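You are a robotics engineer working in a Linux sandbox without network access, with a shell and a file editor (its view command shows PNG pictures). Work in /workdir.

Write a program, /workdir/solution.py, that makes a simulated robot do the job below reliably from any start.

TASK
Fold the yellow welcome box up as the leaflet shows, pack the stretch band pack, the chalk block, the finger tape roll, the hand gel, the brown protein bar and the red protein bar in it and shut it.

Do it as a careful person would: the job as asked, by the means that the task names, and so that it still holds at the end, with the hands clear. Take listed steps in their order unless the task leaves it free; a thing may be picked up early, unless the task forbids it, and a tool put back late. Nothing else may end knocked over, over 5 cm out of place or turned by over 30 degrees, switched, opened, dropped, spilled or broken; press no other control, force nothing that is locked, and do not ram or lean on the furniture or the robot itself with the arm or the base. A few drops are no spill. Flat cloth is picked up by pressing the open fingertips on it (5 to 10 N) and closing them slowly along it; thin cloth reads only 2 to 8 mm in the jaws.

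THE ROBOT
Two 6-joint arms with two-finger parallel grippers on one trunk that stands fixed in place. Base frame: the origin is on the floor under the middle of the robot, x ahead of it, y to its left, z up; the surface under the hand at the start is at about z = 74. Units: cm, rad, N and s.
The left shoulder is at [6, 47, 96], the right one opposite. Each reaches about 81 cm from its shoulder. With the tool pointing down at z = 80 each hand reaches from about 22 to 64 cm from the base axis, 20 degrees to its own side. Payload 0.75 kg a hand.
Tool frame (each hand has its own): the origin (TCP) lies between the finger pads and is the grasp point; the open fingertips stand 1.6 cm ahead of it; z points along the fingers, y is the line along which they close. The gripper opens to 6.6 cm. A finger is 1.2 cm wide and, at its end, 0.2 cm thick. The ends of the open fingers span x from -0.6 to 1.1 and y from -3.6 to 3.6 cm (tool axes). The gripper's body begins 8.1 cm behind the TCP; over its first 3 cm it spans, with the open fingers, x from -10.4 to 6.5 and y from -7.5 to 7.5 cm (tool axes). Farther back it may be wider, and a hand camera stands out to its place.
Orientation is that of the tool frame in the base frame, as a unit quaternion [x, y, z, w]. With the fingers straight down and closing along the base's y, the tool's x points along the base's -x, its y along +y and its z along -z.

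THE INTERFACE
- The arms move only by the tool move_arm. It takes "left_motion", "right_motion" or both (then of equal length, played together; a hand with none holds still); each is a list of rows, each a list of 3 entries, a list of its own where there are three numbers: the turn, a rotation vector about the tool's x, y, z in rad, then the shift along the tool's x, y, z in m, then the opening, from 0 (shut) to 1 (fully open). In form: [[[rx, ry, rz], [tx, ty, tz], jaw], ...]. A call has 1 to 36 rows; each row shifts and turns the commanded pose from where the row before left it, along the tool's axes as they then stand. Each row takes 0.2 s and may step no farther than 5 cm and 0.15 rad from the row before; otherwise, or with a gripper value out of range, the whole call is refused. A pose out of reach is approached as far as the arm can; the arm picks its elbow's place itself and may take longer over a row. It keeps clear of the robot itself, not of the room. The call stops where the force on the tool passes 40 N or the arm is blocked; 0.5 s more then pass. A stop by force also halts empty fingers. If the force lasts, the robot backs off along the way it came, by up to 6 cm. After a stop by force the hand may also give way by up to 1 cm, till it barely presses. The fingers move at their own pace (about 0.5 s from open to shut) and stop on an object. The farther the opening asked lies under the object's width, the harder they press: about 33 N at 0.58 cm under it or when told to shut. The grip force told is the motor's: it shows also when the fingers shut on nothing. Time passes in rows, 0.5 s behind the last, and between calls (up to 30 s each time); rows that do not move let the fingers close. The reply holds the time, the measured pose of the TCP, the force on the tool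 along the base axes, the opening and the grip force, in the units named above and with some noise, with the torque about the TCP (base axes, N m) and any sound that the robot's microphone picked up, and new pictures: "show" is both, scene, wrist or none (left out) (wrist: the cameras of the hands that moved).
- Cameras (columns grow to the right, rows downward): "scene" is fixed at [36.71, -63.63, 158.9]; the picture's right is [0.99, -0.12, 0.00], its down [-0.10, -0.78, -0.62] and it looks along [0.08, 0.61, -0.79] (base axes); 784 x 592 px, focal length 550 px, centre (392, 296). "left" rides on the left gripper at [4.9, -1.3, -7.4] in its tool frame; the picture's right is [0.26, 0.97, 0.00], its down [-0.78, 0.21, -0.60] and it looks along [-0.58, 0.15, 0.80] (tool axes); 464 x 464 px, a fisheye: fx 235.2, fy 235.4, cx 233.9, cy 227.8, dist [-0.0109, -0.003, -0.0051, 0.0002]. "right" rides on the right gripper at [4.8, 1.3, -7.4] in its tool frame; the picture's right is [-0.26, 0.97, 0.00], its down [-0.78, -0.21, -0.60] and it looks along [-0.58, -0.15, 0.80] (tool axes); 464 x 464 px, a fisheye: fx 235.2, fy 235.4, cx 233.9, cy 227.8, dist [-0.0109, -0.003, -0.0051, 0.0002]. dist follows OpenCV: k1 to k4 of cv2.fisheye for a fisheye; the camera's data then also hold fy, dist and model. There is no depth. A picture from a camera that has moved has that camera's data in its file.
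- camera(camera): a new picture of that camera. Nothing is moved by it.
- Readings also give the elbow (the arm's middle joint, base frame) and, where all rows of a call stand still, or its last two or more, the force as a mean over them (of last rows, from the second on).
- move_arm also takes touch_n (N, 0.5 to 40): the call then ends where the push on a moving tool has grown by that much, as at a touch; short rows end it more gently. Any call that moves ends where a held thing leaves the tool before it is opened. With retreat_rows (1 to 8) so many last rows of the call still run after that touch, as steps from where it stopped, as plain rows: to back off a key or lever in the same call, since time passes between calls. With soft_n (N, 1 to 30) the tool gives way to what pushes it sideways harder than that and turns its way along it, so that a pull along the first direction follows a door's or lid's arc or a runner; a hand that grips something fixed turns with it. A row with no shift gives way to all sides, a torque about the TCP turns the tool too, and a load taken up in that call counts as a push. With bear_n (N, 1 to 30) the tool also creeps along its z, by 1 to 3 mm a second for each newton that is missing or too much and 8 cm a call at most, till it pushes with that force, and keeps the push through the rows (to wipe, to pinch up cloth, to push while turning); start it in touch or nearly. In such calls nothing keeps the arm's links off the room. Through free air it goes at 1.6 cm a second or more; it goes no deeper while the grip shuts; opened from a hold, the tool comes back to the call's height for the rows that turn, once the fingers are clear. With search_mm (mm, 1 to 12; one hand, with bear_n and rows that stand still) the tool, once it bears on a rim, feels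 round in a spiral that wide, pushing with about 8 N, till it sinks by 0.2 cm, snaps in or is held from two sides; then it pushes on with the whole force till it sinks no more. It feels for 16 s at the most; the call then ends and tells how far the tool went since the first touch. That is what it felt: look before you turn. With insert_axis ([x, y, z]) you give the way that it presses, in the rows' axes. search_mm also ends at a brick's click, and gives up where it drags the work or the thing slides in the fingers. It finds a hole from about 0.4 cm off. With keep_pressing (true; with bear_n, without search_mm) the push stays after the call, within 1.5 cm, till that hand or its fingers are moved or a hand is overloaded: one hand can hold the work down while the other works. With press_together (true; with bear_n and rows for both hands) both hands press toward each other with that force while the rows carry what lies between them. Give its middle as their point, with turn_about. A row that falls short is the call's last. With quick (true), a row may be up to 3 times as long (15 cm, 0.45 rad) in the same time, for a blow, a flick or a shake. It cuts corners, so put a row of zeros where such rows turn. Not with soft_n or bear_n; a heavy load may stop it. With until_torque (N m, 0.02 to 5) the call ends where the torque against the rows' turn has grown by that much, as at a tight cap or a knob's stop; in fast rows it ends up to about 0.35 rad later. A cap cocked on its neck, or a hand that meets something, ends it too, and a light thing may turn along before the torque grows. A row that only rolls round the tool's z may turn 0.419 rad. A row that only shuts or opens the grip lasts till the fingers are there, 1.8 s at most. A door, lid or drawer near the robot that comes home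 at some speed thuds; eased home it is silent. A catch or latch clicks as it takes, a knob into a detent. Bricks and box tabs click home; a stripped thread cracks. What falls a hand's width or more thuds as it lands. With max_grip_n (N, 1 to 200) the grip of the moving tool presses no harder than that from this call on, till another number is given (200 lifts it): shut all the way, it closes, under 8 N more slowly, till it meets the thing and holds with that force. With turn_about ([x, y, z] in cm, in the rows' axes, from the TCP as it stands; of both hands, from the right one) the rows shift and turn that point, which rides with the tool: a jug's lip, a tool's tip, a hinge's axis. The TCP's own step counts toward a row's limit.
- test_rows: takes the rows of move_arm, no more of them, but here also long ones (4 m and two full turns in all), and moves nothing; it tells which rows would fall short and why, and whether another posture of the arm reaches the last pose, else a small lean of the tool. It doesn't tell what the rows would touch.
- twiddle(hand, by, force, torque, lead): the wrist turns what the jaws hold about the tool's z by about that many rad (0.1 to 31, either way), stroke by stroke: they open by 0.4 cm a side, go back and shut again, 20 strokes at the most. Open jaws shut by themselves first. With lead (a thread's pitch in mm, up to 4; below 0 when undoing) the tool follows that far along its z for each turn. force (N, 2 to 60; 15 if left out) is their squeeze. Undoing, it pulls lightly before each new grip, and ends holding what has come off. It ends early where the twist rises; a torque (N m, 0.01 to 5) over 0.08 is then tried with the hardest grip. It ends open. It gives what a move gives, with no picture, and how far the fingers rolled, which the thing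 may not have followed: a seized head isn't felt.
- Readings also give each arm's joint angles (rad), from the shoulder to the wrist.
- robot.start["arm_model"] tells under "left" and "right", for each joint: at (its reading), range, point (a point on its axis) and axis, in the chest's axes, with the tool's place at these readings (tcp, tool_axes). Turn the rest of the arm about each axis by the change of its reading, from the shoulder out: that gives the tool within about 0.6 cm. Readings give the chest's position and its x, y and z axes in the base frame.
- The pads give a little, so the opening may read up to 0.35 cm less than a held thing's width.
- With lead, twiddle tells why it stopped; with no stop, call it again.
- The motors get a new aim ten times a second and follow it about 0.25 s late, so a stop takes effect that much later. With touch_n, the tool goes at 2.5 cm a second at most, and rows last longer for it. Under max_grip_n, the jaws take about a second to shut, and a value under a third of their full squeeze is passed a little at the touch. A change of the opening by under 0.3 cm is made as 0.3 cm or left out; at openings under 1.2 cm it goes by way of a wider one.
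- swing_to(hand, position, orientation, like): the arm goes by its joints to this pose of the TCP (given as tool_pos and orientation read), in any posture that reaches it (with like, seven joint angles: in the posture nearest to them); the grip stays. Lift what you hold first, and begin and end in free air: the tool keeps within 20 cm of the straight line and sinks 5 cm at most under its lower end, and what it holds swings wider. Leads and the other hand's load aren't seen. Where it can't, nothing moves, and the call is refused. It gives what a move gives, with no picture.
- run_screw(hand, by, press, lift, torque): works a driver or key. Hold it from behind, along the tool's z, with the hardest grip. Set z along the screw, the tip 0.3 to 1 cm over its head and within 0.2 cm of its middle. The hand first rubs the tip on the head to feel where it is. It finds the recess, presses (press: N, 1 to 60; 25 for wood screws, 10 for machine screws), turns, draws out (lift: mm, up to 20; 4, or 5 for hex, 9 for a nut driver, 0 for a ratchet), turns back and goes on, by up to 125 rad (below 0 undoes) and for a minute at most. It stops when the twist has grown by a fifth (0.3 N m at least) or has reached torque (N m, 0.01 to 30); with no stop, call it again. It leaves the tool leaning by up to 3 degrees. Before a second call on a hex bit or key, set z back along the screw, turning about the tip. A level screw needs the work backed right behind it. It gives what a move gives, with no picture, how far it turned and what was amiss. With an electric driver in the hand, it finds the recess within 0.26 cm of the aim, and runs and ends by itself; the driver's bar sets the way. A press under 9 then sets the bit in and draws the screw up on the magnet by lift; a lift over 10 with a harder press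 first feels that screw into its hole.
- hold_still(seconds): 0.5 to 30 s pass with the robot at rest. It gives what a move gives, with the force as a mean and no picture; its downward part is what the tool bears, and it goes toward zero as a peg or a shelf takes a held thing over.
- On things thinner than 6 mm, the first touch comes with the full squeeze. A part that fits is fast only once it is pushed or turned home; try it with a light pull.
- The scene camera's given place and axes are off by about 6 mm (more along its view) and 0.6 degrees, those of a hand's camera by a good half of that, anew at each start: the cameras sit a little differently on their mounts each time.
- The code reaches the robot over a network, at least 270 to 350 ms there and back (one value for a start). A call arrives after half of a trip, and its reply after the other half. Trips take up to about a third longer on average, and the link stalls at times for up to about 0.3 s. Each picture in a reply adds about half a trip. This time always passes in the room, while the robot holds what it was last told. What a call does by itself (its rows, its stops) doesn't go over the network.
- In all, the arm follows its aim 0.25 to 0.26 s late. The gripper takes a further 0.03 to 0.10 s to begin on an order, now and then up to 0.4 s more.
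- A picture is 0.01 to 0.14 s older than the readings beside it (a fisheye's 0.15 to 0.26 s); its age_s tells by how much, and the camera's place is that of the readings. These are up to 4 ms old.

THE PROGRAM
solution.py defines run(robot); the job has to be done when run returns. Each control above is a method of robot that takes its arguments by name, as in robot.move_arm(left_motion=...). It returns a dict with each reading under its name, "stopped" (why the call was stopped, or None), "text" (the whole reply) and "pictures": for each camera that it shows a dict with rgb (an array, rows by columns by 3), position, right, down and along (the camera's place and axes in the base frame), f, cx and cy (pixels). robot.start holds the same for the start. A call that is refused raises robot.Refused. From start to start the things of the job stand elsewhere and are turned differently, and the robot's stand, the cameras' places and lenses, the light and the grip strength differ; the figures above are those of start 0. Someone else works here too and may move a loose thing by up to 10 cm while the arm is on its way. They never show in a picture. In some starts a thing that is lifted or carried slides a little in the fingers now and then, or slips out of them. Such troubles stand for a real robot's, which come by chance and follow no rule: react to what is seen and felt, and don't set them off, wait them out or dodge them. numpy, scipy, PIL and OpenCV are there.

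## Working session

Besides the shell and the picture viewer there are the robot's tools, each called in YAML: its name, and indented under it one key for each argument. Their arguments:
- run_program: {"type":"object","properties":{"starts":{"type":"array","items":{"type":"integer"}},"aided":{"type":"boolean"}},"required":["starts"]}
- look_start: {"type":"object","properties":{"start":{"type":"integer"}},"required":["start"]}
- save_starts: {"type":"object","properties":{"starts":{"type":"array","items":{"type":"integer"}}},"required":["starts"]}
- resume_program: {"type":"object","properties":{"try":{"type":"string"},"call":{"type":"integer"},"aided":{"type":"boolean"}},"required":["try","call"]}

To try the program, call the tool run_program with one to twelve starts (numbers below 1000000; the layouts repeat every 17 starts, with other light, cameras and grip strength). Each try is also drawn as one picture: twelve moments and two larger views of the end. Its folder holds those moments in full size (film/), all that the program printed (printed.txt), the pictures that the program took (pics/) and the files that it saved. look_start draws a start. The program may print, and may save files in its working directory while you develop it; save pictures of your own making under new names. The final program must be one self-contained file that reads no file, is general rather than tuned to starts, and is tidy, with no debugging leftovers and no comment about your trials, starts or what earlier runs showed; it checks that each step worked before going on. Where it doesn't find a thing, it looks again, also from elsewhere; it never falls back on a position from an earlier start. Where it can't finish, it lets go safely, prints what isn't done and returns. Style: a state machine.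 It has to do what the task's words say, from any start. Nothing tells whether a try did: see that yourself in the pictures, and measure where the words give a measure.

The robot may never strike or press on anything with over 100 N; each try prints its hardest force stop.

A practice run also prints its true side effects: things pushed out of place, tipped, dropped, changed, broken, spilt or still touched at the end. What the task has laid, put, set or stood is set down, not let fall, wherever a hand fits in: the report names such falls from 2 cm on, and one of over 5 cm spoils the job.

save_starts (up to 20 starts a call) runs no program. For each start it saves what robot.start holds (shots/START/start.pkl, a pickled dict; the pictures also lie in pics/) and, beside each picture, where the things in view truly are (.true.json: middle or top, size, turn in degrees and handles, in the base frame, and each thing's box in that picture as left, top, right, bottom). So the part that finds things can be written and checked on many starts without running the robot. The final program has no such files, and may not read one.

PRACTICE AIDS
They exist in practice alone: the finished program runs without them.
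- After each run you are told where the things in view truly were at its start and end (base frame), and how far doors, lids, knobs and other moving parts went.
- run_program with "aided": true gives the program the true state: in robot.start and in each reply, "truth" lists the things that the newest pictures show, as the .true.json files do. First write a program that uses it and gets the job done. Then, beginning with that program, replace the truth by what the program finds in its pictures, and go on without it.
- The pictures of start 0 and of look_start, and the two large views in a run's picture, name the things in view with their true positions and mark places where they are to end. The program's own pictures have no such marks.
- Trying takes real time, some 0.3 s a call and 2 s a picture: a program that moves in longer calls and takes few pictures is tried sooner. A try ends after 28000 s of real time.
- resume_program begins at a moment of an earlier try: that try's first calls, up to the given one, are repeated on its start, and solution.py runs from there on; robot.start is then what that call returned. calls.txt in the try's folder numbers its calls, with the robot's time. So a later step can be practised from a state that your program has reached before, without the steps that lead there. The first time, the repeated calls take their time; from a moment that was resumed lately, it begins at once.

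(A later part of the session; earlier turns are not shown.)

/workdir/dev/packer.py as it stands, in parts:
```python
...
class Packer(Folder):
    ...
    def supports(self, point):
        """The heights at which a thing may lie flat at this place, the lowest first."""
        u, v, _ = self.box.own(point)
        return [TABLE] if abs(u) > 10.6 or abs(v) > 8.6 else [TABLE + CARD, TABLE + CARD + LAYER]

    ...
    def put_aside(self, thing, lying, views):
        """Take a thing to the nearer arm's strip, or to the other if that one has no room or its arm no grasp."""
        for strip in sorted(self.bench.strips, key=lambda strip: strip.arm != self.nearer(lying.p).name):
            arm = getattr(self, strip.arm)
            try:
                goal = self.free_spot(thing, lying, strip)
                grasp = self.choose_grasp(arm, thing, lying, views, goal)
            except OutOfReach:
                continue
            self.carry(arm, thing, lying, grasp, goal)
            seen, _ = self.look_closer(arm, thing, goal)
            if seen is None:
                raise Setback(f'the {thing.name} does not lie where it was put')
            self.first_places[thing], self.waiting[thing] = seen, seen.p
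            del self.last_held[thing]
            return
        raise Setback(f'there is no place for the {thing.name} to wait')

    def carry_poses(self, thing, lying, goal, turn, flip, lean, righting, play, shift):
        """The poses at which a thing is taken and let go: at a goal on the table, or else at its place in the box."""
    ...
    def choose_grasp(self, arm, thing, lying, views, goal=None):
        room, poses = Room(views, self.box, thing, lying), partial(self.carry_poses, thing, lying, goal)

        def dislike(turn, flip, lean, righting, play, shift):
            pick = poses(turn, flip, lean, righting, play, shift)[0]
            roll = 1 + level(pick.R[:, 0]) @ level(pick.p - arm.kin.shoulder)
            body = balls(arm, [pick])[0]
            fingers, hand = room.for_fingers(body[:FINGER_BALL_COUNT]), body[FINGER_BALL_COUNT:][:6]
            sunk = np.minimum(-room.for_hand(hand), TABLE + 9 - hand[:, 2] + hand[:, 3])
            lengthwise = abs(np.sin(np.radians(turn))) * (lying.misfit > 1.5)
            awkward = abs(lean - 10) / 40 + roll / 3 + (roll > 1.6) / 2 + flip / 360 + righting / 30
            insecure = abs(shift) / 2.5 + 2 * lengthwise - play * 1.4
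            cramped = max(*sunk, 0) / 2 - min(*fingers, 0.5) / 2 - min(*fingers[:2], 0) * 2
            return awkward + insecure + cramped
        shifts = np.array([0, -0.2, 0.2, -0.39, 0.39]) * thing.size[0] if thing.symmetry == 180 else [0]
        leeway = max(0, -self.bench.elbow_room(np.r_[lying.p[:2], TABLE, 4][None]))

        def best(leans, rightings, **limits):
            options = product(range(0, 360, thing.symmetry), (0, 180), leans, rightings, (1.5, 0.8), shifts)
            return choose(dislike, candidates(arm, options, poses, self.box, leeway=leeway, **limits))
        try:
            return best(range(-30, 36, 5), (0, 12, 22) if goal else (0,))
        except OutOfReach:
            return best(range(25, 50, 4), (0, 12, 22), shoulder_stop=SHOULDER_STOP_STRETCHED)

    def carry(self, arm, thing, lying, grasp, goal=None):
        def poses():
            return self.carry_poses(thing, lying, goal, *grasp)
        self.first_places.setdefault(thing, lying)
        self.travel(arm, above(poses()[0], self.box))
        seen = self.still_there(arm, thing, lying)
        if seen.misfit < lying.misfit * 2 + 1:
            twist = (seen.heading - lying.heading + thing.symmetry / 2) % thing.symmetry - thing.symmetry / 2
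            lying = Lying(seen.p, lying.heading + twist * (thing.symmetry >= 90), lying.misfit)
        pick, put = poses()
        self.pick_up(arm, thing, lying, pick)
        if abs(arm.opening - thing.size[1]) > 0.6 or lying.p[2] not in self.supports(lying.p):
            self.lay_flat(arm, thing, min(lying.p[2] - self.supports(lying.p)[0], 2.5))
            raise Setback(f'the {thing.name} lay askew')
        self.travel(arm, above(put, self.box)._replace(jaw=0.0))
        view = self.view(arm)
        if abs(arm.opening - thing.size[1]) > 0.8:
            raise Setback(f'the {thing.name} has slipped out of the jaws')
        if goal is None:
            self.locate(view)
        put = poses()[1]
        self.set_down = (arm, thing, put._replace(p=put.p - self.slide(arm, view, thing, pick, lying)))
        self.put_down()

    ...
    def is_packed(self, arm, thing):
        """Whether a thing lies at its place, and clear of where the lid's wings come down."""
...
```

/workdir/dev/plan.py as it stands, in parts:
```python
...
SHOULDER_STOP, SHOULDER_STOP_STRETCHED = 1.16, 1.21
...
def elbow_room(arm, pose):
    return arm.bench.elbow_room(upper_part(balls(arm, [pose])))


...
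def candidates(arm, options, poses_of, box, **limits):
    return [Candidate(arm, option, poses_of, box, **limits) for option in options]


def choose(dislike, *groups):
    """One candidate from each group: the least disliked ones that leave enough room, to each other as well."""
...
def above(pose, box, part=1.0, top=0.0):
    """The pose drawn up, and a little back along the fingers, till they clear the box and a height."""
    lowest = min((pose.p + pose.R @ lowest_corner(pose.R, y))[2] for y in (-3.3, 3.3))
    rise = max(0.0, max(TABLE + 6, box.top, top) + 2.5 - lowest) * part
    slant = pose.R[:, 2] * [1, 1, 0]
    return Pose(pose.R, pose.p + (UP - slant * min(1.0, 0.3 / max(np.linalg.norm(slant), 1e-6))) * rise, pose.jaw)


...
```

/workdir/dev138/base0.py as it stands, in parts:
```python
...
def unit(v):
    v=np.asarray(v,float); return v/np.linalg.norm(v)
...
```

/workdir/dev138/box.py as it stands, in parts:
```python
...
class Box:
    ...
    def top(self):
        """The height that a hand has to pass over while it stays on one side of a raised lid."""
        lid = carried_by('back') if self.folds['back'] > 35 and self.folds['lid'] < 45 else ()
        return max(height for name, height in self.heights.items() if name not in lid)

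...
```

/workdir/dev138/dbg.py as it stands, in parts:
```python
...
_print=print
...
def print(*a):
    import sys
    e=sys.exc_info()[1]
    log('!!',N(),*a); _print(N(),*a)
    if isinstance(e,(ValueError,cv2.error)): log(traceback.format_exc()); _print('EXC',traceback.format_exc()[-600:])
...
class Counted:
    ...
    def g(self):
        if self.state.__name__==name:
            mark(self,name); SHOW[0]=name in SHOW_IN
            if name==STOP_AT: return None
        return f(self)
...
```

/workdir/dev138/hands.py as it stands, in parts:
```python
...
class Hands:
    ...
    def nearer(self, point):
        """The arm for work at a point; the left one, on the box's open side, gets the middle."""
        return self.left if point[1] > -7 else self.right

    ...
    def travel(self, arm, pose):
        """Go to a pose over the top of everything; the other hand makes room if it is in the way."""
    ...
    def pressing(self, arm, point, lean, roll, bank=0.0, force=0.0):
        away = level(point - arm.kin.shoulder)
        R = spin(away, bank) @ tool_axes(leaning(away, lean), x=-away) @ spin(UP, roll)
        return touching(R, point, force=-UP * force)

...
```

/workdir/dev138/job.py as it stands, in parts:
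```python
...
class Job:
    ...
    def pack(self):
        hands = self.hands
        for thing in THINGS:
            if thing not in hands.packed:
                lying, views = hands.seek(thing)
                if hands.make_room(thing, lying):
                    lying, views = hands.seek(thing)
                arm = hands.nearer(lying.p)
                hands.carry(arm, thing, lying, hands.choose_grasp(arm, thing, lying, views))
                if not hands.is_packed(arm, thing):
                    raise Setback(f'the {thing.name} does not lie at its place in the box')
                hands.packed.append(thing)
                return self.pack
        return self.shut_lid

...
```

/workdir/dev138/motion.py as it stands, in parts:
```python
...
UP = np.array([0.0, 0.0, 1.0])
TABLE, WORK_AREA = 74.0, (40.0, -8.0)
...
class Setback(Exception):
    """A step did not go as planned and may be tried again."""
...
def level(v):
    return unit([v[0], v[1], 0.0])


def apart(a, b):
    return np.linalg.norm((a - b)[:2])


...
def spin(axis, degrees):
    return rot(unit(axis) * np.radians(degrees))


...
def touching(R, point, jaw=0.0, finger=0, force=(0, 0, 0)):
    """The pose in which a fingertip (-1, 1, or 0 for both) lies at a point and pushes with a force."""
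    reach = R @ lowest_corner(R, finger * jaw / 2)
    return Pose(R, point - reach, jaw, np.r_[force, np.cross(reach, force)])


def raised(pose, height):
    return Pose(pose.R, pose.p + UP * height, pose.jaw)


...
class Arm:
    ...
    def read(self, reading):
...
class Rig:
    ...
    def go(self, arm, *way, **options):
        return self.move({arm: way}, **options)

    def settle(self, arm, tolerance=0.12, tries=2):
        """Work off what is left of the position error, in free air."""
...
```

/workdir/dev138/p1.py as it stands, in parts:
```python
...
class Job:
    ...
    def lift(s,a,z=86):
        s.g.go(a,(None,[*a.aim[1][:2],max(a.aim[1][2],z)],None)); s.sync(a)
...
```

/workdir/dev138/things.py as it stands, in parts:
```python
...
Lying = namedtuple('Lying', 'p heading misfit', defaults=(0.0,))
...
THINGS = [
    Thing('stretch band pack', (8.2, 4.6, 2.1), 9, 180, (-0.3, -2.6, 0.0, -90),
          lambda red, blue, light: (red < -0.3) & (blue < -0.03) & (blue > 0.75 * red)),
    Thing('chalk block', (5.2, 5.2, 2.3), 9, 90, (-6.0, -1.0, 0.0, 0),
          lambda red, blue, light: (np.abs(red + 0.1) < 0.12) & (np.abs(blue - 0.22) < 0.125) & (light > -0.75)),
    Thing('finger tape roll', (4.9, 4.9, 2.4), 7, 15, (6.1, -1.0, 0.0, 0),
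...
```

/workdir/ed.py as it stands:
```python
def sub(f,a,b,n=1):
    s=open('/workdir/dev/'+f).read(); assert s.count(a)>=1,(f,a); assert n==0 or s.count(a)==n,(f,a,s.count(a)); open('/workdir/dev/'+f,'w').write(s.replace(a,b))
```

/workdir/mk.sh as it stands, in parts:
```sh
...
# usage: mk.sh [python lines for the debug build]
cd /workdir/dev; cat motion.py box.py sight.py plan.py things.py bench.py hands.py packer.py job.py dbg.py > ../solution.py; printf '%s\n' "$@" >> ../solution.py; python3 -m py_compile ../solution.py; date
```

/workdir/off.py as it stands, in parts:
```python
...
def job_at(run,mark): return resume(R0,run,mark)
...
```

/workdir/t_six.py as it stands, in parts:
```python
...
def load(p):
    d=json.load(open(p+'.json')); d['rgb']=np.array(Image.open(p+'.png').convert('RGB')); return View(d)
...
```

```bash
cd /workdir && sed -n 1,330p dev/hands.py
```

```text
DIG, THRUST = 10.0, 11.0
ROLLED = ('front', 'rim', 'inner')
ROLLED_UP = dict.fromkeys(ROLLED + ('near side', 'far side', 'near front ear', 'far front ear'), 90.0)
SPRUNG_OPEN = {**ROLLED_UP, 'front': 50.0, 'rim': 42.0, 'inner': 62.0}
HALF_ROLLED = {**SPRUNG_OPEN, 'inner': 18.0}
FINGER_BALL_COUNT = 2 * len(FINGER_BALLS)


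class Hands:
    """Both hands and what they know of the box: getting about, looking, sliding the card and holding it down."""

    def __init__(self, robot):
        self.rig = Rig(robot)
        self.left, self.right = self.rig.arms
        self.box = flat_box(*WORK_AREA, 0)
        self.holder = self.placed = None
        self.ease = 0.0
        self.take_bench(SQUARE)

    def take_bench(self, bench):
        self.bench = self.left.bench = self.right.bench = bench

    def other(self, arm):
        return self.right if arm is self.left else self.left

    def nearer(self, point):
        """The arm for work at a point; the left one, on the box's open side, gets the middle."""
        return self.left if point[1] > -7 else self.right

    def move(self, ways, **options):
        if not self.rig.move(ways, **options):
            raise Setback(f"an arm was stopped: {self.rig.reply['stopped'] or 'a pose is out of reach'}")

    def go(self, arm, *way, **options):
        self.move({arm: way}, **options)

    def note_folds(self, folds):
        self.box = self.box.folded(folds)

    def lift(self, arm):
        if arm is self.holder:
            self.holder = None
        self.rig.go(arm, Pose(), above(Pose(*arm.aim, arm.jaw), self.box))
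        if arm.lost or np.linalg.norm(arm.p - arm.aim[1]) > 2.5:
            self.rig.swing(arm, arm.R, arm.p + UP * 1.5)

    def travel(self, arm, pose):
        """Go to a pose over the top of everything; the other hand makes room if it is in the way."""
        if arm.lost or arm is self.holder:
            self.lift(arm)
        way, other = way_over(arm, Pose(*arm.aim, arm.jaw), pose, self.box), self.other(arm)
        if gap_to_hand(balls(arm, way[1:]), other) < 0.7:
            self.park(other)
        self.go(arm, *way, turn=0.14)
        if np.linalg.norm(arm.p - pose.p) > 1.6:
            arm.lost = True
            raise Setback(f'the {arm.name} hand is not where it was sent')

    def park(self, arm):
        p = np.array([33, self.bench.packing_place[1] + (28.5 if arm is self.left else -35.5), TABLE + 20])
        if np.linalg.norm(arm.aim[1] - p) > 1:
            self.travel(arm, Pose(tool_axes(-UP, x=-level(p - arm.kin.shoulder)), p, FULL_OPENING))

    def park_both(self):
        for arm in self.rig.arms:
            self.park(arm)

    def wide_views(self):
        """The fixed camera's picture, another with the hands out of its way, and then one from each hand."""
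        for _ in range(2):
            yield View(self.rig.robot.camera(camera='scene')['pictures']['scene'])
            self.park_both()
        for arm, aside in zip(self.rig.arms, (8, -12)):
            yield self.view_down(arm, Bench.MIDDLE - U * 10 + V * aside, 22)

    def seek_blank(self):
        box = next(filter(None, map(find_flat_box, self.wide_views())), None)
        if box is None:
            raise Setback('the blank is not to be seen')
        self.box = box

    def sight_blank(self, arm):
        """Fits of the flat blank in pictures from several postures, for the calibration."""
        self.park(self.other(arm))
        side, shots, mounts = np.sign(arm.kin.shoulder[1]), [], []
        middle = next((v for v in range(-6, 12) if self.box(0, v)[0] > STAND_FRONT + 14), 12)
        for (u, v, z), lean, bank, roll in (((0, 5, 15), 10, 0, 0), ((-8, 2, 11), 0, 15, 60),
                                            ((6, 8, 12), 30, -15, -50), ((8, -6, 11), 35, 10, 30)):
            p = self.box(u, middle + v * side, z)
            away = level(p - arm.kin.shoulder)
            R = spin(away, bank * side) @ tool_axes(leaning(away, lean), x=-away) @ spin(UP, roll * side)
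            beyond = 2.5 - reach_left(arm, Pose(R, p))
            self.travel(arm, Pose(R, p - away * max(beyond, 0), FULL_OPENING))
            picture = self.rig.picture(arm)
            shots.append((View(picture), arm.told[0], arm.q_now))
            mounts.append(find_mount(picture, arm))
        arm.camera_shift = np.median([mount for mount in mounts if mount is not None] or [np.zeros(3)], 0)
        sightings = []
        for view, R, q in shots:
            view.eye = view.eye + R @ arm.camera_shift
            starts = [self.box, *self.box.around(), search_box(view, self.box, 4.5, 5)]
            seen, agreement, covariance = max((fit_outline(view, start, LOOSE) for start in starts), key=lambda fit: fit[1])
            if agreement > 0.8:
                sightings.append((arm, q, seen, covariance))
        if len(sightings) < 3:
            raise Setback(f'the {arm.name} camera does not find the blank')
        arm.table_tint = table_tint([view for view, _, _ in shots], self.box)
        return sightings

    def calibrate(self):
        for arm in self.rig.arms:
            arm.offset, arm.camera_turn = np.zeros(6), np.eye(3)
            arm.read(self.rig.reply)
            arm.rebase()
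        self.box = calibrate(self.rig.arms, self.sight_blank(self.left) + self.sight_blank(self.right), self.box)
        for arm in self.rig.arms:
            arm.read(self.rig.reply)
            arm.rebase()

    def view(self, arm):
        return arm.view(self.rig.picture(arm))

    def view_down(self, arm, point, height=13):
        """A picture from over a point of the table."""
        away = level(point - arm.kin.shoulder)

        def poses(lean, back):
            return [Pose(tool_axes(leaning(away, lean), x=-away), point + UP * height + away * (4 - back), FULL_OPENING)]
        options = product(range(10, 31, 5), range(0, 17, 4))
        option = choose(lambda lean, back: lean / 100 + back / 10, candidates(arm, options, poses, self.box))
        self.travel(arm, poses(*option)[0])
        return self.view(arm)

    def locate(self, view, folds=(), shapes=({},)):
        """Bring the box's place and these folds up to date from a picture; tells how far the box has moved.

        Where the box may have one of several shapes, the one that fits best is taken."""
        def fitted(box):
            slack = {name: 4 for name, angle in box.folds.items() if abs(angle) > 3}
            if 3 < box.folds['front'] < 80:
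                slack.update(front=10, inner=15)
            bent, agreement, _ = fit_outline(view, box, slack=slack | dict.fromkeys(folds, 25))
            for name in folds:
                box = box.folded({name: measure_fold(view, bent.folded({name: box.folds[name]}), name)})
                bent = bent.folded({name: box.folds[name]})
            if folds:
                bent, agreement, _ = fit_outline(view, bent, reaches=(10, 7, 5, 4), slack=slack | dict.fromkeys(folds, 4))
            return agreement, flat_box(*bent.p[:2], bent.yaw, box.folds)

        def rating(fit):
            return fit[0] - np.linalg.norm(fit[1].p - self.box.p) / 20
        agreement, box = max((fitted(self.box.folded(shape)) for shape in shapes), key=rating)
        if agreement < 0.75:
            found = [search_box(view, self.box.folded(shape), 12, 30) for shape in shapes]
            better, elsewhere = max(map(fitted, found), key=rating)
            if better < 0.85:
                better, elsewhere = max((better, elsewhere), *map(fitted, elsewhere.around()), key=rating)
            if better > agreement + 0.15:
                agreement, box = better, elsewhere
        if agreement < 0.45:
            raise Setback('the box is not seen as expected')
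        moved = max(np.linalg.norm(box(u, v) - self.box(u, v)) for u, v in product((-10, 10), (-8, 8)))
        self.box = box
        return moved

    def survey(self, arm, u, v, folds=(), shapes=({},)):
        self.locate(self.view_down(arm, self.box(u, v)), folds, shapes)

    def confirm(self, arm):
        """A last look before the hand goes to work."""
        if self.locate(self.view(arm)) > 2.0:
            raise Setback('the box has moved')

    def pressing(self, arm, point, lean, roll, bank=0.0, force=0.0):
        away = level(point - arm.kin.shoulder)
        R = spin(away, bank) @ tool_axes(leaning(away, lean), x=-away) @ spin(UP, roll)
        return touching(R, point, force=-UP * force)

    def drag(self, goal, spots, traction):
        """Slide the card to a goal with fingertips on it, at spots {arm: (u, v)}.

        It follows only a share {arm: traction} of a finger's way, so the fingers go farther. Gives the shares found."""
        start = self.box
        turn = (goal.yaw - start.yaw + 180) % 360 - 180
        ways, tracks = {}, {}
        for arm, spot in spots.items():
            shift = goal(*spot) - start(*spot)
            slip = unit(shift) * min(np.linalg.norm(shift) * (1 / traction[arm] - 1) + 0.15, 6.0)
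            tracks[arm] = track = [flat_box(*(start.p + (goal.p - start.p) * t)[:2], start.yaw + turn * t)(*spot, CARD)
                                   + slip * (t - 0.5) for t in np.linspace(0, 1, 9)]

            def poses(lean, roll, k=0):
                return [self.pressing(arm, track[k], lean, roll)]
            option = choose(lambda lean, roll: lean / 200 - min(0, margins(arm, poses(lean, roll, -1), goal).min() - 1),
                            candidates(arm, product(range(10, 41, 5), (-30, 0, 30)), poses, start))
            first = poses(*option)[0]
            ways[arm] = [first] + [touching(first.R, point - UP * 0.1, force=unit(shift) * 4.5 * (k > 0) - UP * 9)
                                   for k, point in enumerate(track)]
        for arm, way in ways.items():
            self.travel(arm, above(way[0], start))
        watcher = list(spots)[-1]
        self.confirm(watcher)
        self.move({arm: [raised(way[0], 1.0)] for arm, way in ways.items()})
        self.move({arm: way[:2] for arm, way in ways.items()}, step=0.6)
        self.move({arm: [pose._replace(p=pose.p + UP * np.clip(arm.p[2] - way[0].p[2], -0.3, 0.3)) for pose in way[2:]]
                   for arm, way in ways.items()}, step=2.0)
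        self.box = goal
        lifted = {arm: raised(Pose(arm.aim[0], arm.p, 0.0), 1.0) for arm in ways}
        self.move({arm: [pose, above(pose, self.box)] for arm, pose in lifted.items()})
        self.survey(watcher, 0, -14 if watcher is self.right else 0)

        def share(arm):
            stroke, followed = tracks[arm][-1] - tracks[arm][0], self.box(*spots[arm]) - start(*spots[arm])
            return np.clip((followed @ stroke + 3 * traction[arm]) / (stroke @ stroke + 3), 0.4, 1)
        return {arm: share(arm) for arm in spots}

    def straddle(self, arm, wall, height, goals=()):
        """Set the open jaws astride a wall; gives their poses for when the box is at some goals."""
        spot = (0, 8.3, height) if wall == 'front' else (10.5, 3, height)

        def poses(lean):
            R = self.box.R.T @ Hinge(self.box, wall).tool(arm, 0, lean)[0]
            return [with_tip_at(box.R @ R, 3.4, 0, box(*spot)) for box in (self.box, *goals)]
        option = choose(lambda lean: lean / 20, candidates(arm, product(range(0, 36, 5)), poses, self.box, skip=PANELS))
        other = self.other(arm)
        if other is self.holder or gap_to_hand(balls(arm, poses(*option)), other) < 2.0:
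            self.park(other)
        self.travel(arm, above(poses(*option)[0], self.box))
        self.confirm(arm)
        start, *ends = poses(*option)
        self.go(arm, above(start, self.box))
        self.rig.settle(arm)
        self.go(arm, start, step=1.5)
        return ends

    def haul(self, goal):
        """Slide the box to a goal, held by its front wall or, where that is out of reach, by its far side."""
        goals = [goal]
        if self.bench.turning_place and abs(goal.yaw - self.box.yaw) > 50:
            goals.insert(0, flat_box(*self.bench.turning_place))
        try:
            arm, way, thinnest = self.left, self.straddle(self.left, 'front', 3.8, goals), 0.55
        except OutOfReach:
            arm, way, thinnest = self.right, self.straddle(self.right, 'far side', 3.8, goals), 0.1
        self.go(arm, Pose(jaw=0.0), rest=3, max_grip_n=20)
        if arm.opening < thinnest:
            raise Setback('the jaws miss the wall')
        self.go(arm, *[pose._replace(jaw=0.0) for pose in way], step=1.2, turn=0.05, rest=1)
        self.box = goal
        self.go(arm, Pose(jaw=3.4), rest=2, max_grip_n=200)
        self.lift(arm)
        self.survey(arm, 0, 2)

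    def lies_near(self, place, slack):
        return np.linalg.norm(self.box.p[:2] - place[:2]) < slack and abs(self.box.yaw - place[2]) < 2.5 * slack

    def pull(self, goal):
        """Slide the card toward a goal with one fingertip on its floor, which does not set its heading."""
        spot = (0, -5) if self.box(0, -5)[0] > STAND_FRONT + 8 else (0, 5)
        arm = min(self.rig.arms, key=lambda arm: apart(self.box(*spot), arm.kin.shoulder))
        self.park(self.other(arm))
        self.drag(flat_box(*goal.p[:2], self.box.yaw, goal.folds), {arm: spot}, {arm: 0.97})

    def place(self, place):
        """Bring the card to a place (x, y, yaw) on the table, unless it lies there."""
        spots = dict(zip(self.rig.arms, self.bench.drag_spots))
        if self.box.folds['front'] > 10:
            spots[self.left] = (0, -5 * (self.box.folds['rim'] > 25))
        traction = None
        for slack in (1.8 if place == self.placed else 1.0, 0.9, 1.0, 1.2, 1.5):
            goal = flat_box(*place, self.box.folds)
            turning = abs(self.box.yaw - goal.yaw) * 0.3 / max(apart(self.box.p, goal.p), 1)
            if self.lies_near(place, slack):
                break
            if self.box.folds['inner'] > 80:
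                self.haul(goal)
                continue
            try:
                traction = self.drag(goal, spots, traction or dict.fromkeys(spots, np.interp(turning, (0, 1), (0.97, 0.68))))
            except OutOfReach:
                self.pull(goal)
        if not self.lies_near(place, 2.0):
            raise Setback('the card does not slide to its place')
        self.placed = place

    def set_to_work(self, arm, options, poses, skip, dislike, panel, unease, force, later=None):
        """Bring a hand over the start of its work; the other presses a flat panel down where unease(point) is least."""
        other, force = self.other(arm), force - self.ease
        corners = PANELS[panel].outline
        spots = product(*[np.linspace(low + 1.9, high - 1.9, 8) for low, high in zip(corners.min(0), corners.max(0))])
        points = list(filter(self.bench.bears, (self.box(*spot, CARD) for spot in spots)))
        works = candidates(arm, options, lambda *option: poses(*option, count=6), self.box, skip=skip)
        works = sorted((work for work in works if work.spare > TOO_TIGHT),
                       key=lambda work: dislike(*work.option) - min(work.spare, ENOUGH))[:24]
        uneases = {(work.option, k): unease(point, *work.option) for work in works for k, point in enumerate(points)}
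        likely = sorted(range(len(points)), key=lambda k: min((uneases[work.option, k] for work in works), default=0)
                        + max(0, np.linalg.norm((points[k] - other.kin.shoulder)[:2]) - 67) / 3)[:21]

        def hold(k, lean, roll, bank, push=0.0):
            return self.pressing(other, points[k] - UP * 0.1 * (push > 0), lean, roll, bank, push)

        def cost(*values):
            option, (k, lean, roll, bank) = values[:-4], values[-4:]
            return dislike(*option) + uneases[option, k] + lean / 200 + 0.5 * (lean > 40) + abs(roll) / 500 + abs(bank) / 100
        holds = candidates(other, product(likely, range(10, 48, 6), range(-90, 91, 30), (-15, 0, 15)),
                           lambda *option: [hold(*option, force)], later or self.box)
        values = choose(cost, works, holds)
        option, grip = values[:-4], values[-4:]
        self.travel(arm, above(poses(*option, count=6)[0], self.box))
        self.travel(other, raised(hold(*grip), 0.8))
        pressed = self.rig.go(other, hold(*grip), hold(*grip, force - 9), step=0.5, rest=1)
        missing = np.clip(force - np.linalg.norm(other.force), -5, 10)
        if not (pressed and self.rig.go(other, hold(*grip, force - 9 + missing))):
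            self.ease = min(self.ease + 2, 6)
            raise Setback('the holding hand was stopped')
        self.holder = other
        self.confirm(arm)
        return option


class Folder(Hands):
    """The folds."""

    def edge_pose(self, arm, hinge, along, tilt, lean, flip, angle, push=0.0, outside=0.0, down=0.0):
        """The outer fingertip against a flap's edge. It turns with the flap, for it slips off at a slant of 45 degrees."""
        R, outer = hinge.tool(arm, -min(tilt, 37 - angle), lean, flip)
        lift = hinge.radial(angle + 90) * hinge.torque(angle, 0) / hinge.width * (push > 0)
        force = lift - hinge.radial(angle) * push - UP * down
```

```bash
cd /workdir && cat dev/things.py; tail -30 runs/134_start244/dbg.txt | cut -c1-220; python3 - <<'E'
import pickle
lay=pickle.load(open('/workdir/lay.pkl','rb'))
for k,v in lay[6].items():
    if 'box ' not in k: print(k,v.get('centre'),v.get('yaw'),v.get('size'))
E
```

```text
Thing = namedtuple('Thing', 'name size squeeze symmetry slot looks')
Lying = namedtuple('Lying', 'p heading misfit', defaults=(0.0,))
LAYER = 2.3
THINGS = [
    Thing('stretch band pack', (8.2, 4.6, 2.1), 9, 180, (-0.3, -2.6, 0.0, -90),
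          lambda red, blue, light: (red < -0.3) & (blue < -0.03) & (blue > 0.75 * red)),
    Thing('chalk block', (5.2, 5.2, 2.3), 9, 90, (-6.0, -1.0, 0.0, 0),
          lambda red, blue, light: (np.abs(red + 0.1) < 0.12) & (np.abs(blue - 0.22) < 0.125) & (light > -0.75)),
    Thing('finger tape roll', (4.9, 4.9, 2.4), 7, 15, (6.1, -1.0, 0.0, 0),
          lambda red, blue, light: (red < -0.15) & (blue > 0.3 - 0.2 * red)),
    Thing('hand gel', (5.7, 3.3, 2.0), 7, 180, (-0.3, -2.2, LAYER, -90),
          lambda red, blue, light: (red < -0.28) & (blue > 0.0) & (blue < 0.15 - 0.2 * red)),
    Thing('brown protein bar', (9.8, 3.1, 1.8), 4, 180, (-5.9, -1.2, LAYER, -90),
          lambda red, blue, light: (red > 0.11) & (red < 0.55) & (np.abs(blue + 0.08) < 0.25) & (light < -0.45)),
    Thing('red protein bar', (9.8, 3.1, 1.8), 4, 180, (5.7, -1.2, LAYER, -90),
          lambda red, blue, light: (red > 0.4) & (blue > 0.1))]


def patches(view, thing, floor, tolerance):
    """Patches of the thing's colour as places where it may lie, the one that best fits its size first.

    Print and glare may split the patch of a long thing, so neighbouring patches are also tried together."""
    mask = (thing.looks(*np.moveaxis(view.tint, -1, 0)) & (view.light > 18)).astype(np.uint8)
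    mask = cv2.morphologyEx(mask, cv2.MORPH_OPEN, np.ones((3, 3), np.uint8))
    mask = cv2.morphologyEx(mask, cv2.MORPH_CLOSE, np.ones((5, 5), np.uint8))
    contours, _ = cv2.findContours(mask, cv2.RETR_EXTERNAL, cv2.CHAIN_APPROX_NONE)
    blobs = [blob for blob in contours if cv2.contourArea(blob) > 60]
    halves = [pair for pair in combinations(blobs, 2) if thing.symmetry == 180
              and sum(map(cv2.contourArea, pair)) > 0.4 * cv2.contourArea(cv2.convexHull(np.vstack(pair)))]
    found = []
    for outline in blobs + [np.vstack(pair) for pair in halves]:
        rays = view.rays(outline[:, 0].astype(float))
        if rays[:, 2].max() > -0.35:
            continue
        shadows = [cv2.convexHull((view.eye + rays * (z - view.eye[2]) / rays[:, 2:])[:, :2].astype(np.float32))
                   for z in (floor, floor + thing.size[2])]
        area, footprint = cv2.intersectConvexConvex(*shadows)
        if area < 3:
            continue
        centre, sides, heading = cv2.minAreaRect(footprint)
        full = np.prod(sides) * (np.pi / 4 if thing.symmetry < 90 else 1)
        misfit = abs(max(sides) - thing.size[0]) / 2 + abs(min(sides) - thing.size[1]) + 3 * abs(area / full - 1)
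        found.append(Lying(np.array([*centre, floor]), heading + 90 * (sides[1] > sides[0]), misfit))
    return sorted((lying for lying in found if lying.misfit < tolerance), key=lambda lying: lying.misfit)


def cover(mask, view, thing, lying, rim):
    reach = np.array(thing.size) * [0.5, 0.5, 1] + [rim, 0.5, 0]
    corners = (np.array(list(product((-1, 1), (-1, 1), (0, 1)))) * reach) @ spin(UP, lying.heading).T + lying.p
    cv2.fillConvexPoly(mask, cv2.convexHull(view.project(corners).astype(np.int32)), 1)


class Room:
    """What some views show to be free around a thing that is to be picked up."""

    def __init__(self, views, box, thing, lying):
        self.views, self.floor, self.bare, self.low = views, lying.p[2], [], []
        for view in views:
            card = (view.card > 0.5) & (cv2.dilate(silhouette(view, box, PANELS), np.ones((15, 15), np.uint8)) > 0)
            mask = ((np.abs(view.tint[..., :2]).max(-1) < 0.13) & (view.tint[..., 2] > -0.8) | card).astype(np.uint8)
            cover(mask, view, thing, lying, 0.5)
            self.bare.append(self.distances(mask, 5))
            for other in THINGS:
                for seen in patches(view, other, TABLE, 1.5):
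                    cover(mask, view, other, seen, 1.7)
            self.low.append(self.distances(mask, 9))

    @staticmethod
    def distances(mask, speck):
        mask = cv2.morphologyEx(mask, cv2.MORPH_CLOSE, np.ones((speck, speck), np.uint8))
        return cv2.distanceTransform(mask, cv2.DIST_L2, 3) - cv2.distanceTransform(1 - mask, cv2.DIST_L2, 3)

    def clearance(self, maps, points):
        def in_cm(view, distance):
            pixels, scale = view.project(points), np.linalg.norm(points - view.eye, axis=1) / view.focal[0]
            return np.where(view.shows(pixels), view.sample(distance, pixels[None])[0], -30) * scale
        return np.max(list(map(in_cm, self.views, maps)), 0)

    def under(self, body):
        return np.c_[body[:, :2], np.full(len(body), self.floor)]

    def for_fingers(self, body):
        """How much bare table or card there is around the place under each of some balls."""
        return self.clearance(self.bare, self.under(body)) - body[:, 3]

    def for_hand(self, body):
        """How far some balls are from anything that may be taller than the things to pack."""
        return np.maximum(self.clearance(self.low, self.under(body)), self.clearance(self.low, body[:, :3])) - body[:, 3]


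def slot_in(box, thing):
    u, v, z, heading = thing.slot
    return Lying(box(u, v, CARD + z), box.yaw + heading)


def grasp_pose(lying, turn, lean, jaw, shift=0.0):
    """The jaws across a thing, their tips just over what it lies on, leant and shifted along it."""
    ahead = spin(UP, lying.heading + turn) @ U
    R = tool_axes(leaning(ahead, lean), x=-ahead)
    return Pose(R, lying.p + ahead * shift + UP * 0.65 - R @ (FINGER_TIP.mean(0) * [1, 0, 1]), jaw)
#81 pick_up r d [0.16 0.01 0.16] F [-3. -2.  2.] op 4.80 
#82 pick_up r d [ 0.1  -0.05  0.04] F [-5. -4.  2.] op 3.35 
#87 put_down r d [ 0.07 -0.06  0.01] F [-2.  1.  2.] op 3.35 
#88 put_down r d [ 0.13 -0.17  0.02] F [ 1. -1.  0.] op 4.03 
#89 put_down r d [0.02 0.05 0.09] F [ 2. -0. -3.] op 6.60 
#91   I hand g ([28.6, -64.7, 74.0], 135, 0.2) T ([29.5, -64.9, 75.0], -44.0, 0)
== MARK clear_bench4 #91 t=198
#93   I finger ([64.3, -9.9, 74.0], 179, 0.5) T ([64.0, -9.6, 75.2], -128.0, 0)
#93   choose choose_grasp [210, 0, 35, 22, 1.5, 0] [1.4] 4.0s
#95   I finger ([64.3, -9.9, 74.0], 2, 0.4) T ([64.0, -9.6, 75.2], -128.0, 0)
#99   I finger None T ([69.5, -12.2, 75.2], -123.0, 0)
!! #99 clear_bench: the finger tape roll has moved
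#103   V [ 27.71 -27.53] -50.6 q 1.0 {} T 27.8 -27.5 -50/0 
== MARK clear_bench5 #103 t=225
#107   I finger ([69.6, -12.6, 74.0], 99, 0.6) T ([69.5, -12.2, 75.2], -123.0, 0)
!! #111 clear_bench: there is no place for the finger tape roll to wait
#115   V [ 27.72 -27.53] -50.6 q 1.0 {} T 27.8 -27.5 -50/0 
== MARK clear_bench6 #115 t=260
#119   I finger ([69.6, -12.6, 74.0], 3, 0.6) T ([69.5, -12.2, 75.2], -123.0, 0)
!! #123 clear_bench: there is no place for the finger tape roll to wait
#127   V [ 27.7  -27.51] -50.6 q 1.0 {} T 27.8 -27.5 -50/0 
== MARK clear_bench7 #127 t=296
#131   I finger ([69.7, -12.6, 74.0], 1, 0.6) T ([69.5, -12.2, 75.2], -123.0, 0)
!! #135 clear_bench: there is no place for the finger tape roll to wait
#139   V [ 27.7  -27.49] -50.6 q 1.0 {} T 27.8 -27.5 -50/0 
== MARK clear_bench8 #139 t=332
#145   I finger ([69.7, -12.6, 74.0], 5, 0.5) T ([69.5, -12.2, 75.2], -123.0, 0)
!! #149 clear_bench: there is no place for the finger tape roll to wait
== MARK give_up #151 t=368
!! #151 Not done: the box is not folded up; the stretch band pack is not packed; the chalk block is not packed; the finger tape roll is not packed; the hand gel is not packed; the brown protein bar is not packed; the red
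yellow welcome box [27.8, -27.5, 74.1] 130.0 [21.3, 17.3, 0.3]
stretch band pack [58.0, 0.4, 75.0] -52.0 [8.2, 4.6, 2.1]
chalk block [53.7, -7.7, 75.1] -145.0 [5.2, 5.2, 2.3]
finger tape roll [64.0, -9.6, 75.2] -128.0 [4.9, 4.9, 2.4]
hand gel [52.1, -18.4, 75.0] -43.0 [7.4, 3.4, 2.0]
brown protein bar [38.8, -1.3, 74.9] -34.0 [10.8, 3.2, 1.8]
red protein bar [45.5, 1.5, 74.9] -38.0 [10.8, 3.2, 1.8]
```

```bash
cd /workdir && python3 - <<'E'
exec(open('ed.py').read())
sub('packer.py','''        shifts = np.array([0, -0.2, 0.2, -0.39, 0.39]) * thing.size[0] if thing.symmetry == 180 else [0]
        leeway = max(0, -self.bench.elbow_room(np.r_[lying.p[:2], TABLE, 4][None]))

        def best(leans, rightings, **limits):
            options = product(range(0, 360, thing.symmetry), (0, 180), leans, rightings, (1.5, 0.8), shifts)
            return choose(dislike, candidates(arm, options, poses, self.box, leeway=leeway, **limits))
        try:
            return best(range(-30, 36, 5), (0, 12, 22) if goal else (0,))
        except OutOfReach:
            return best(range(25, 50, 4), (0, 12, 22), shoulder_stop=SHOULDER_STOP_STRETCHED)
''','''        shifts = np.array([0, -0.2, 0.2, -0.39, 0.39]) * thing.size[0] if thing.symmetry == 180 else [0]
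        rightings = (0, 12, 22) if goal else (0,)
        options = product(range(0, 360, thing.symmetry), (0, 180), range(-30, 36, 5), rightings, (1.5, 0.8), shifts)
        return choose(dislike, candidates(arm, options, poses, self.box, leeway=self.leeway(lying)))

    def leeway(self, lying):
        """How far a hand has to go into the room kept for the leaflet, to get at a thing."""
        return max(0, -self.bench.elbow_room(np.r_[lying.p[:2], TABLE, 4][None]))

    def draw_nearer(self, thing, lying, views):
        """Slide a thing that lies too far off for a grasp toward the nearer shoulder, with a fingertip on its top."""
        arm = min(self.rig.arms, key=lambda arm: apart(lying.p, arm.kin.shoulder))
        if apart(lying.p, arm.kin.shoulder) < 52 or self.supports(lying.p) != [TABLE]:
            return
        room, inward = Room(views, self.box, thing, lying), level(arm.kin.shoulder - lying.p)
        spot = lying.p + UP * thing.size[2] + inward * (thing.size[1] / 2 - 1.0)

        def poses(veer, length, lean):
            first, way = self.pressing(arm, spot, lean, 0), spin(UP, veer) @ inward
            return [first] + [touching(first.R, spot + way * length * t, force=(way * t / 2 - UP) * thing.squeeze)
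                              for t in (0, 0.1, 1)]

        def dislike(veer, length, lean):
            swept = np.array([np.r_[lying.p + spin(UP, veer) @ inward * length * t, thing.size[1] / 2] for t in (0.5, 1)])
            return abs(veer) / 60 - length / 4 + lean / 100 - min(*room.for_fingers(swept), 0.3)
        options = product(range(-45, 46, 15), (3.5, 6), range(10, 53, 3))
        way = poses(*choose(dislike, candidates(arm, options, poses, self.box, leeway=self.leeway(lying),
                                                shoulder_stop=SHOULDER_STOP_STRETCHED)))
        self.travel(arm, above(way[0], self.box))
        self.go(arm, raised(way[0], 1.0))
        self.rig.settle(arm)
        self.go(arm, *way, step=0.8)
        self.lift(arm)
''')
sub('packer.py','''            return
        raise Setback(f'there is no place for the {thing.name} to wait')
''','''            return
        self.draw_nearer(thing, lying, views)
        raise Setback(f'the {thing.name} cannot be put aside from where it lay')

    def put_in(self, thing, lying, views):
        arm = self.nearer(lying.p)
        try:
            grasp = self.choose_grasp(arm, thing, lying, views)
        except OutOfReach:
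            self.draw_nearer(thing, lying, views)
            raise
        self.carry(arm, thing, lying, grasp)
        if not self.is_packed(arm, thing):
            raise Setback(f'the {thing.name} does not lie at its place in the box')
        self.packed.append(thing)
''')
sub('job.py','''                arm = hands.nearer(lying.p)
                hands.carry(arm, thing, lying, hands.choose_grasp(arm, thing, lying, views))
                if not hands.is_packed(arm, thing):
                    raise Setback(f'the {thing.name} does not lie at its place in the box')
                hands.packed.append(thing)
''','''                hands.put_in(thing, lying, views)
''')
E
cat > t13.py <<'E'
exec(open('off.py').read())
from multiprocessing import Pool
class Room:
    def __init__(s,*a): pass
    def for_fingers(s,b): return np.ones(len(b))
    def for_hand(s,b): return np.ones(len(b))
h=job_at('134_start244','clear_bench').hands
by={t.name[:5]:t for t in THINGS}
cases=[('finge',69.6,-12.6,0),('stret',56,-8,-52),('stret',60,-7,-52),('stret',64,-7,-52),('stret',65,-3,-52),('stret',66,0,-52),('chalk',61,-4,35),('chalk',59,-1,35),('finge',73,-10,0),('finge',73,-5,0),('finge',68,-4,0),('finge',66,-1,0),('finge',62,0,0),('finge',69,-16,0),('finge',72,-14,0),('hand ',61,-18,-43),('hand ',60,-14,-43),('hand ',57,-13,-43),('hand ',54,-10,-43)]
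class Done(Exception): pass
def one(c):
    t=by[c[0]]; p=np.array([c[1],c[2],TABLE]); res=[]
    for k in range(4):
        ly=Lying(p,c[3],0.5); ok=False
        for st in sorted(h.bench.strips,key=lambda st:st.arm!=h.nearer(ly.p).name):
            try: g=h.choose_grasp(getattr(h,st.arm),t,ly,[],Lying(st.first+unit(st.last-st.first)*8,st.heading)); res.append((st.arm,g[2])); ok=True; break
            except OutOfReach: pass
        if ok: break
        W=[]
        h.travel=lambda *a,**k:None; h.rig.settle=lambda a:None; h.lift=lambda a:None; h.go=lambda arm,*w,**k:W.append((arm.name,w))
        try: h.draw_nearer(t,ly,[])
        except OutOfReach: res.append('NO'); break
        if not W: res.append('near'); break
        a,w=W[-1]; p=p+(w[-1].p-w[0].p); res.append(('drag',a,round(np.degrees(np.arccos(-w[0].R[2,2]))),np.round(p[:2]).tolist()))
    return c,res
with Pool(2) as P:
    for r in P.map(one,cases,1): _print(r)
E
time python3 t13.py
```

```text
(('finge', 69.6, -12.6, 0), [('drag', 'right', 40, [64.0, -15.0]), ('right', 25)])
(('stret', 56, -8, -52), [('drag', 'right', 16, [51.0, -12.0]), ('right', 10)])
(('stret', 60, -7, -52), [('drag', 'right', 28, [55.0, -11.0]), ('drag', 'right', 13, [50.0, -14.0]), ('right', 10)])
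(('stret', 64, -7, -52), [('drag', 'right', 37, [59.0, -10.0]), ('drag', 'right', 19, [54.0, -14.0]), ('right', 10)])
(('stret', 65, -3, -52), [('drag', 'right', 43, [60.0, -7.0]), ('drag', 'right', 28, [55.0, -10.0]), ('drag', 'right', 13, [51.0, -14.0]), ('right', 10)])
(('stret', 66, 0, -52), ['NO'])
(('chalk', 61, -4, 35), [('drag', 'right', 34, [56.0, -8.0]), ('right', 20)])
(('chalk', 59, -1, 35), [('drag', 'right', 37, [54.0, -5.0]), ('right', 25)])
(('finge', 73, -10, 0), ['NO'])
(('finge', 73, -5, 0), ['NO'])
(('finge', 68, -4, 0), ['NO'])
(('finge', 66, -1, 0), ['NO'])
(('finge', 62, 0, 0), [('drag', 'left', 43, [60.0, 6.0]), ('left', 35)])
(('finge', 69, -16, 0), [('drag', 'right', 37, [64.0, -19.0]), ('right', 25)])
(('finge', 72, -14, 0), [('drag', 'right', 43, [67.0, -17.0]), ('right', 35)])
(('hand ', 61, -18, -43), [('drag', 'right', 16, [56.0, -21.0]), ('right', 10)])
(('hand ', 60, -14, -43), [('drag', 'right', 19, [55.0, -17.0]), ('right', 10)])
(('hand ', 57, -13, -43), [('drag', 'right', 13, [52.0, -16.0]), ('right', 10)])
(('hand ', 54, -10, -43), [('drag', 'right', 13, [49.0, -14.0]), ('right', 10)])
real	0m52.413s
user	1m40.231s
sys	0m0.131s
```

```bash
cd /workdir && python3 - <<'E'
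exec(open('ed.py').read())
sub('packer.py','''            swept = np.array([np.r_[lying.p + spin(UP, veer) @ inward * length * t, thing.size[1] / 2] for t in (0.5, 1)])
            return abs(veer) / 60 - length / 4 + lean / 100 - min(*room.for_fingers(swept), 0.3)
        options = product(range(-45, 46, 15), (3.5, 6), range(10, 53, 3))
''','''            swept = np.array([np.r_[lying.p + spin(UP, veer) @ inward * way, thing.size[1] / 2]
                              for way in np.linspace(3, length, 3)])
            return abs(veer) / 60 - length / 6 + lean / 100 - min(*room.for_fingers(swept), 0.3)
        options = product(range(-45, 46, 15), (3.5, 6, 8.5), range(10, 53, 3))
''')
E
./mk.sh "RESUME=('134_start244','clear_bench5')" "STOP_AT='fetch_blank'" "FORCE={'chalk block':1,'stretch band pack':1}" "_pa=Packer.put_aside
def _p(s,thing,lying,views):
    if FORCE.get(thing.name):
        FORCE[thing.name]-=1; s.draw_nearer(thing,lying,views); raise Setback('forced drag')
    return _pa(s,thing,lying,views)
Packer.put_aside=_p
_dn=Packer.draw_nearer
def _d(s,*a):
    SHOW[0]=True
    try: _dn(s,*a)
    finally: SHOW[0]=False
Packer.draw_nearer=_d"
```

```text
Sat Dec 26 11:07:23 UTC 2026
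```

resume_program:
  try: "134_start244"
  call: 103
  aided: true

```text
start 244: the program ran to its end; ended at 484 s after 116 calls; force stops 0; side effects: none; picture: runs/139_start244/film.png
truly, at the start (base frame, cm): yellow welcome box middle [27.8, -27.5, 74.1], turned 130.0 degrees; stretch band pack middle [58.0, 0.4, 75.0], turned -52.0 degrees; yellow welcome box inside top [27.7, -27.6, 74.3], turned 130.0 degrees; chalk block middle [53.7, -7.7, 75.1], turned -145.0 degrees; finger tape roll middle [64.0, -9.6, 75.2], turned -128.0 degrees; hand gel middle [52.1, -18.4, 75.0], turned -43.0 degrees; brown protein bar middle [38.8, -1.3, 74.9], turned -34.0 degrees; red protein bar middle [45.5, 1.5, 74.9], turned -38.0 degrees; yellow welcome box right front ear middle [27.8, -10.0, 74.1], turned to -0.0 degrees (shut 90.0, open 0.0); yellow welcome box front wall middle [36.5, -20.1, 74.1], turned to -0.0 degrees (shut 90.0, open 0.0); yellow welcome box inner wall middle [41.2, -16.2, 74.1], turned to -0.0 degrees (shut 90.0, open 0.0); yellow welcome box left front ear middle [45.0, -30.5, 74.1], turned to -0.0 degrees (shut 90.0, open 0.0); yellow welcome box wall top middle [38.9, -18.1, 74.1], turned to -0.0 degrees (shut 90.0, open 0.0); yellow welcome box left side middle [36.4, -37.7, 74.1], turned to 0.0 degrees (shut 90.0, open 0.0); yellow welcome box right side middle [19.1, -17.2, 74.1], turned to 0.0 degrees (shut 90.0, open 0.0); box leaflet middle [59.5, -46.1, 87.3], turned -146.0 degrees
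truly, at the end (base frame, cm): yellow welcome box middle [27.8, -27.5, 74.1], turned 130.0 degrees; stretch band pack middle [66.7, 32.0, 75.0], turned 5.0 degrees; yellow welcome box inside top [27.7, -27.6, 74.3], turned 130.0 degrees; chalk block middle [39.1, -74.2, 75.1], turned 135.0 degrees; finger tape roll middle [34.3, -69.5, 75.2], turned 167.0 degrees; hand gel middle [29.5, -64.9, 75.0], turned -44.0 degrees; brown protein bar middle [60.1, 25.4, 74.9], turned 5.0 degrees; red protein bar middle [54.3, 19.8, 74.9], turned 5.0 degrees; dumbbell bar middle [62.6, 18.0, 76.1], turned 44.0 degrees; yellow welcome box left side middle [36.4, -37.7, 74.1], turned to 0.0 degrees (shut 90.0, open 0.0); yellow welcome box left back ear middle [27.8, -45.0, 74.1], turned to 0.0 degrees (shut 90.0, open 0.0); star collar middle [72.5, 15.2, 74.9], turned -135.0 degrees; yellow welcome box back wall middle [19.0, -34.8, 74.1], turned to -0.0 degrees (shut 90.0, open 0.0); yellow welcome box left front ear middle [45.0, -30.5, 74.1], turned to -0.0 degrees (shut 90.0, open 0.0); yellow welcome box front wall middle [36.5, -20.1, 74.1], turned to -0.0 degrees (shut 90.0, open 0.0); yellow welcome box left lid wing middle [18.4, -51.5, 74.1], turned to 0.0 degrees (shut 90.0, open 0.0)
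truly, parts that move: yellow welcome box right front ear turns from 90 (shut) to 0 (open) degrees: -0 at the start, -0 to -0 on the way, -0 at the end; yellow welcome box front wall turns from 90 (shut) to 0 (open) degrees: -0 at the start, -0 to -0 on the way, -0 at the end; yellow welcome box inner wall turns from 90 (shut) to 0 (open) degrees: -0 at the start, -0 to -0 on the way, -0 at the end; yellow welcome box left front ear turns from 90 (shut) to 0 (open) degrees: -0 at the start, -0 to -0 on the way, -0 at the end; yellow welcome box wall top turns from 90 (shut) to 0 (open) degrees: -0 at the start, -0 to -0 on the way, -0 at the end; yellow welcome box left side turns from 90 (shut) to 0 (open) degrees: 0 at the start, 0 to 0 on the way, 0 at the end; yellow welcome box right side turns from 90 (shut) to 0 (open) degrees: 0 at the start, 0 to 0 on the way, 0 at the end; yellow welcome box left back ear turns from 90 (shut) to 0 (open) degrees: 0 at the start, 0 to 0 on the way, 0 at the end
#117 clear_bench: the finger tape roll cannot be put aside from where it lay
#154 clear_bench: forced drag
#190 clear_bench: forced drag
```

```bash
cd /workdir && cut -c1-170 runs/139_start244/dbg.txt | grep -v "put_down\|pick_up" ; ls runs/139_start244/pics | head -60 | tr '\n' ' '; cat m3.py
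```

```text
== MARK clear_bench #103 t=225
#107   I finger ([69.6, -12.6, 74.0], 98, 0.6) T ([69.5, -12.2, 75.2], -123.0, 0)
#111   choose draw_nearer [0, 3.5, 43] [1.58] 0.3s
#113 draw_nearer r d [-0.48  0.3  -0.21] F [-9. -6.  3.] op 0.00 T 27.8 -27.5 -50/0 
#116 draw_nearer r d [-0.5   0.22  0.19] F [8. 5. 4.] op 0.00 T 27.8 -27.5 -50/0 
!! #117 clear_bench: the finger tape roll cannot be put aside from where it lay
#121   V [ 27.7  -27.51] -50.6 q 1.0 {} T 27.8 -27.5 -50/0 
== MARK clear_bench2 #121 t=275
#125   I finger ([66.3, -14.4, 74.0], 172, 0.5) T ([66.1, -14.1, 75.2], -122.0, 0)
#127   choose choose_grasp [210, 0, 35, 22, 1.5, 0] [1.6] 2.6s
#129   I finger ([66.3, -14.5, 74.0], 175, 0.4) T ([66.1, -14.1, 75.2], -122.0, 0)
#133   I finger ([66.3, -14.5, 74.0], 173, 0.2) T ([66.1, -14.1, 75.2], -122.0, 0)
#146   I finger ([34.0, -69.8, 74.0], 75, 0.2) T ([34.3, -69.5, 75.2], 167.0, 0)
== MARK clear_bench3 #146 t=332
#148   I chalk  ([53.9, -8.0, 74.0], 125, 0.3) T ([53.7, -7.7, 75.1], -145.0, 0)
#148   choose draw_nearer [0, 8.5, 13] [2.03] 0.1s
#150 draw_nearer r d [-0.34  0.11 -0.07] F [-8. -6.  1.] op 0.00 T 27.8 -27.5 -50/0 
#153 draw_nearer r d [-0.56  0.07  0.11] F [7. 5. 7.] op 0.00 T 27.8 -27.5 -50/0 
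!! #154 clear_bench: forced drag
#158   V [ 27.7  -27.53] -50.6 q 1.0 {} T 27.8 -27.5 -50/0 
== MARK clear_bench4 #158 t=360
#162   I chalk  ([47.0, -13.5, 74.0], 125, 0.4) T ([46.8, -13.4, 75.1], -145.0, 0)
#164   choose choose_grasp [270, 0, 15, 0, 1.5, 0] [2.1] 0.3s
#166   I chalk  ([47.3, -13.4, 74.0], 125, 0.9) T ([46.8, -13.4, 75.1], -145.0, 0)
#170   I chalk  ([47.4, -13.3, 74.0], 125, 1.1) T ([46.8, -13.4, 75.1], -145.0, 0)
#182   I chalk  ([38.7, -74.7, 74.0], 45, 0.2) T ([39.1, -74.2, 75.1], 135.0, 0)
== MARK clear_bench5 #182 t=413
#184   I stretc ([57.8, 0.4, 74.0], 128, 0.3) T ([58.0, 0.4, 75.0], -52.0, 0)
#184   choose draw_nearer [0, 8.5, 34] [1.47] 0.1s
#186 draw_nearer l d [-0.42 -0.01 -0.08] F [-9.  9.  2.] op 0.00 T 27.8 -27.5 -50/0 
#189 draw_nearer l d [-0.35  0.5  -0.31] F [ 6. -6.  4.] op 0.00 T 27.8 -27.5 -50/0 
!! #190 clear_bench: forced drag
#194   V [ 27.71 -27.51] -50.6 q 1.0 {} T 27.8 -27.5 -50/0 
== MARK clear_bench6 #194 t=439
#199   I stretc ([51.2, 6.4, 74.0], 128, 0.1) T ([51.3, 6.3, 75.0], -52.0, 0)
#201   choose choose_grasp [180, 0, 10, 0, 1.5, np.float64(-3.198)] [2.18] 0.9s
#203   I stretc ([51.1, 6.3, 74.0], 127, 0.2) T ([51.3, 6.3, 75.0], -52.0, 0)
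#207   I stretc ([51.1, 6.4, 74.0], 128, 0.3) T ([51.3, 6.3, 75.0], -52.0, 0)
#219   I stretc ([66.5, 32.1, 74.0], 4, 0.2) T ([66.7, 32.0, 75.0], 5.0, 0)
== MARK clear_bench7 #219 t=483
== MARK fetch_blank #219 t=483
131_right.json 131_right.png 134_right.json 134_right.png 136_right.json 136_right.png 138_right.json 138_right.png 141_left.json 141_left.png 142_right.json 142_right.png 142_scene.json 142_scene.png 143_right.json 143_right.png 143_scene.json 143_scene.png 144_right.json 144_right.png 144_scene.json 144_scene.png 145_right.json 145_right.png 145_scene.json 145_scene.png 146_right.json 146_right.png 146_scene.json 146_scene.png 147_right.json 147_right.png 147_scene.json 147_scene.png 151_right.json 151_right.png 153_right.json 153_right.png 156_right.json 156_right.png 158_right.json 158_right.png 161_right.json 161_right.png 165_right.json 165_right.png 171_right.json 171_right.png 179_right.json 179_right.png 182_right.json 182_right.png 183_right.json 183_right.png 183_scene.json 183_scene.png 184_right.json 184_right.png 184_scene.json 184_scene.png import sys, cv2, numpy as np
run=sys.argv[1]; names=sys.argv[2:]
ims=[]
for n in names:
    im=cv2.imread(f'runs/{run}/pics/{n}.png'); im=cv2.resize(im,(400,400))
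    cv2.putText(im,n,(3,14),0,0.5,(255,255,255),1); ims.append(im)
while len(ims)%4: ims.append(np.zeros_like(ims[0]))
cv2.imwrite('v/a.png',np.vstack([np.hstack(ims[i:i+4]) for i in range(0,len(ims),4)]))
```

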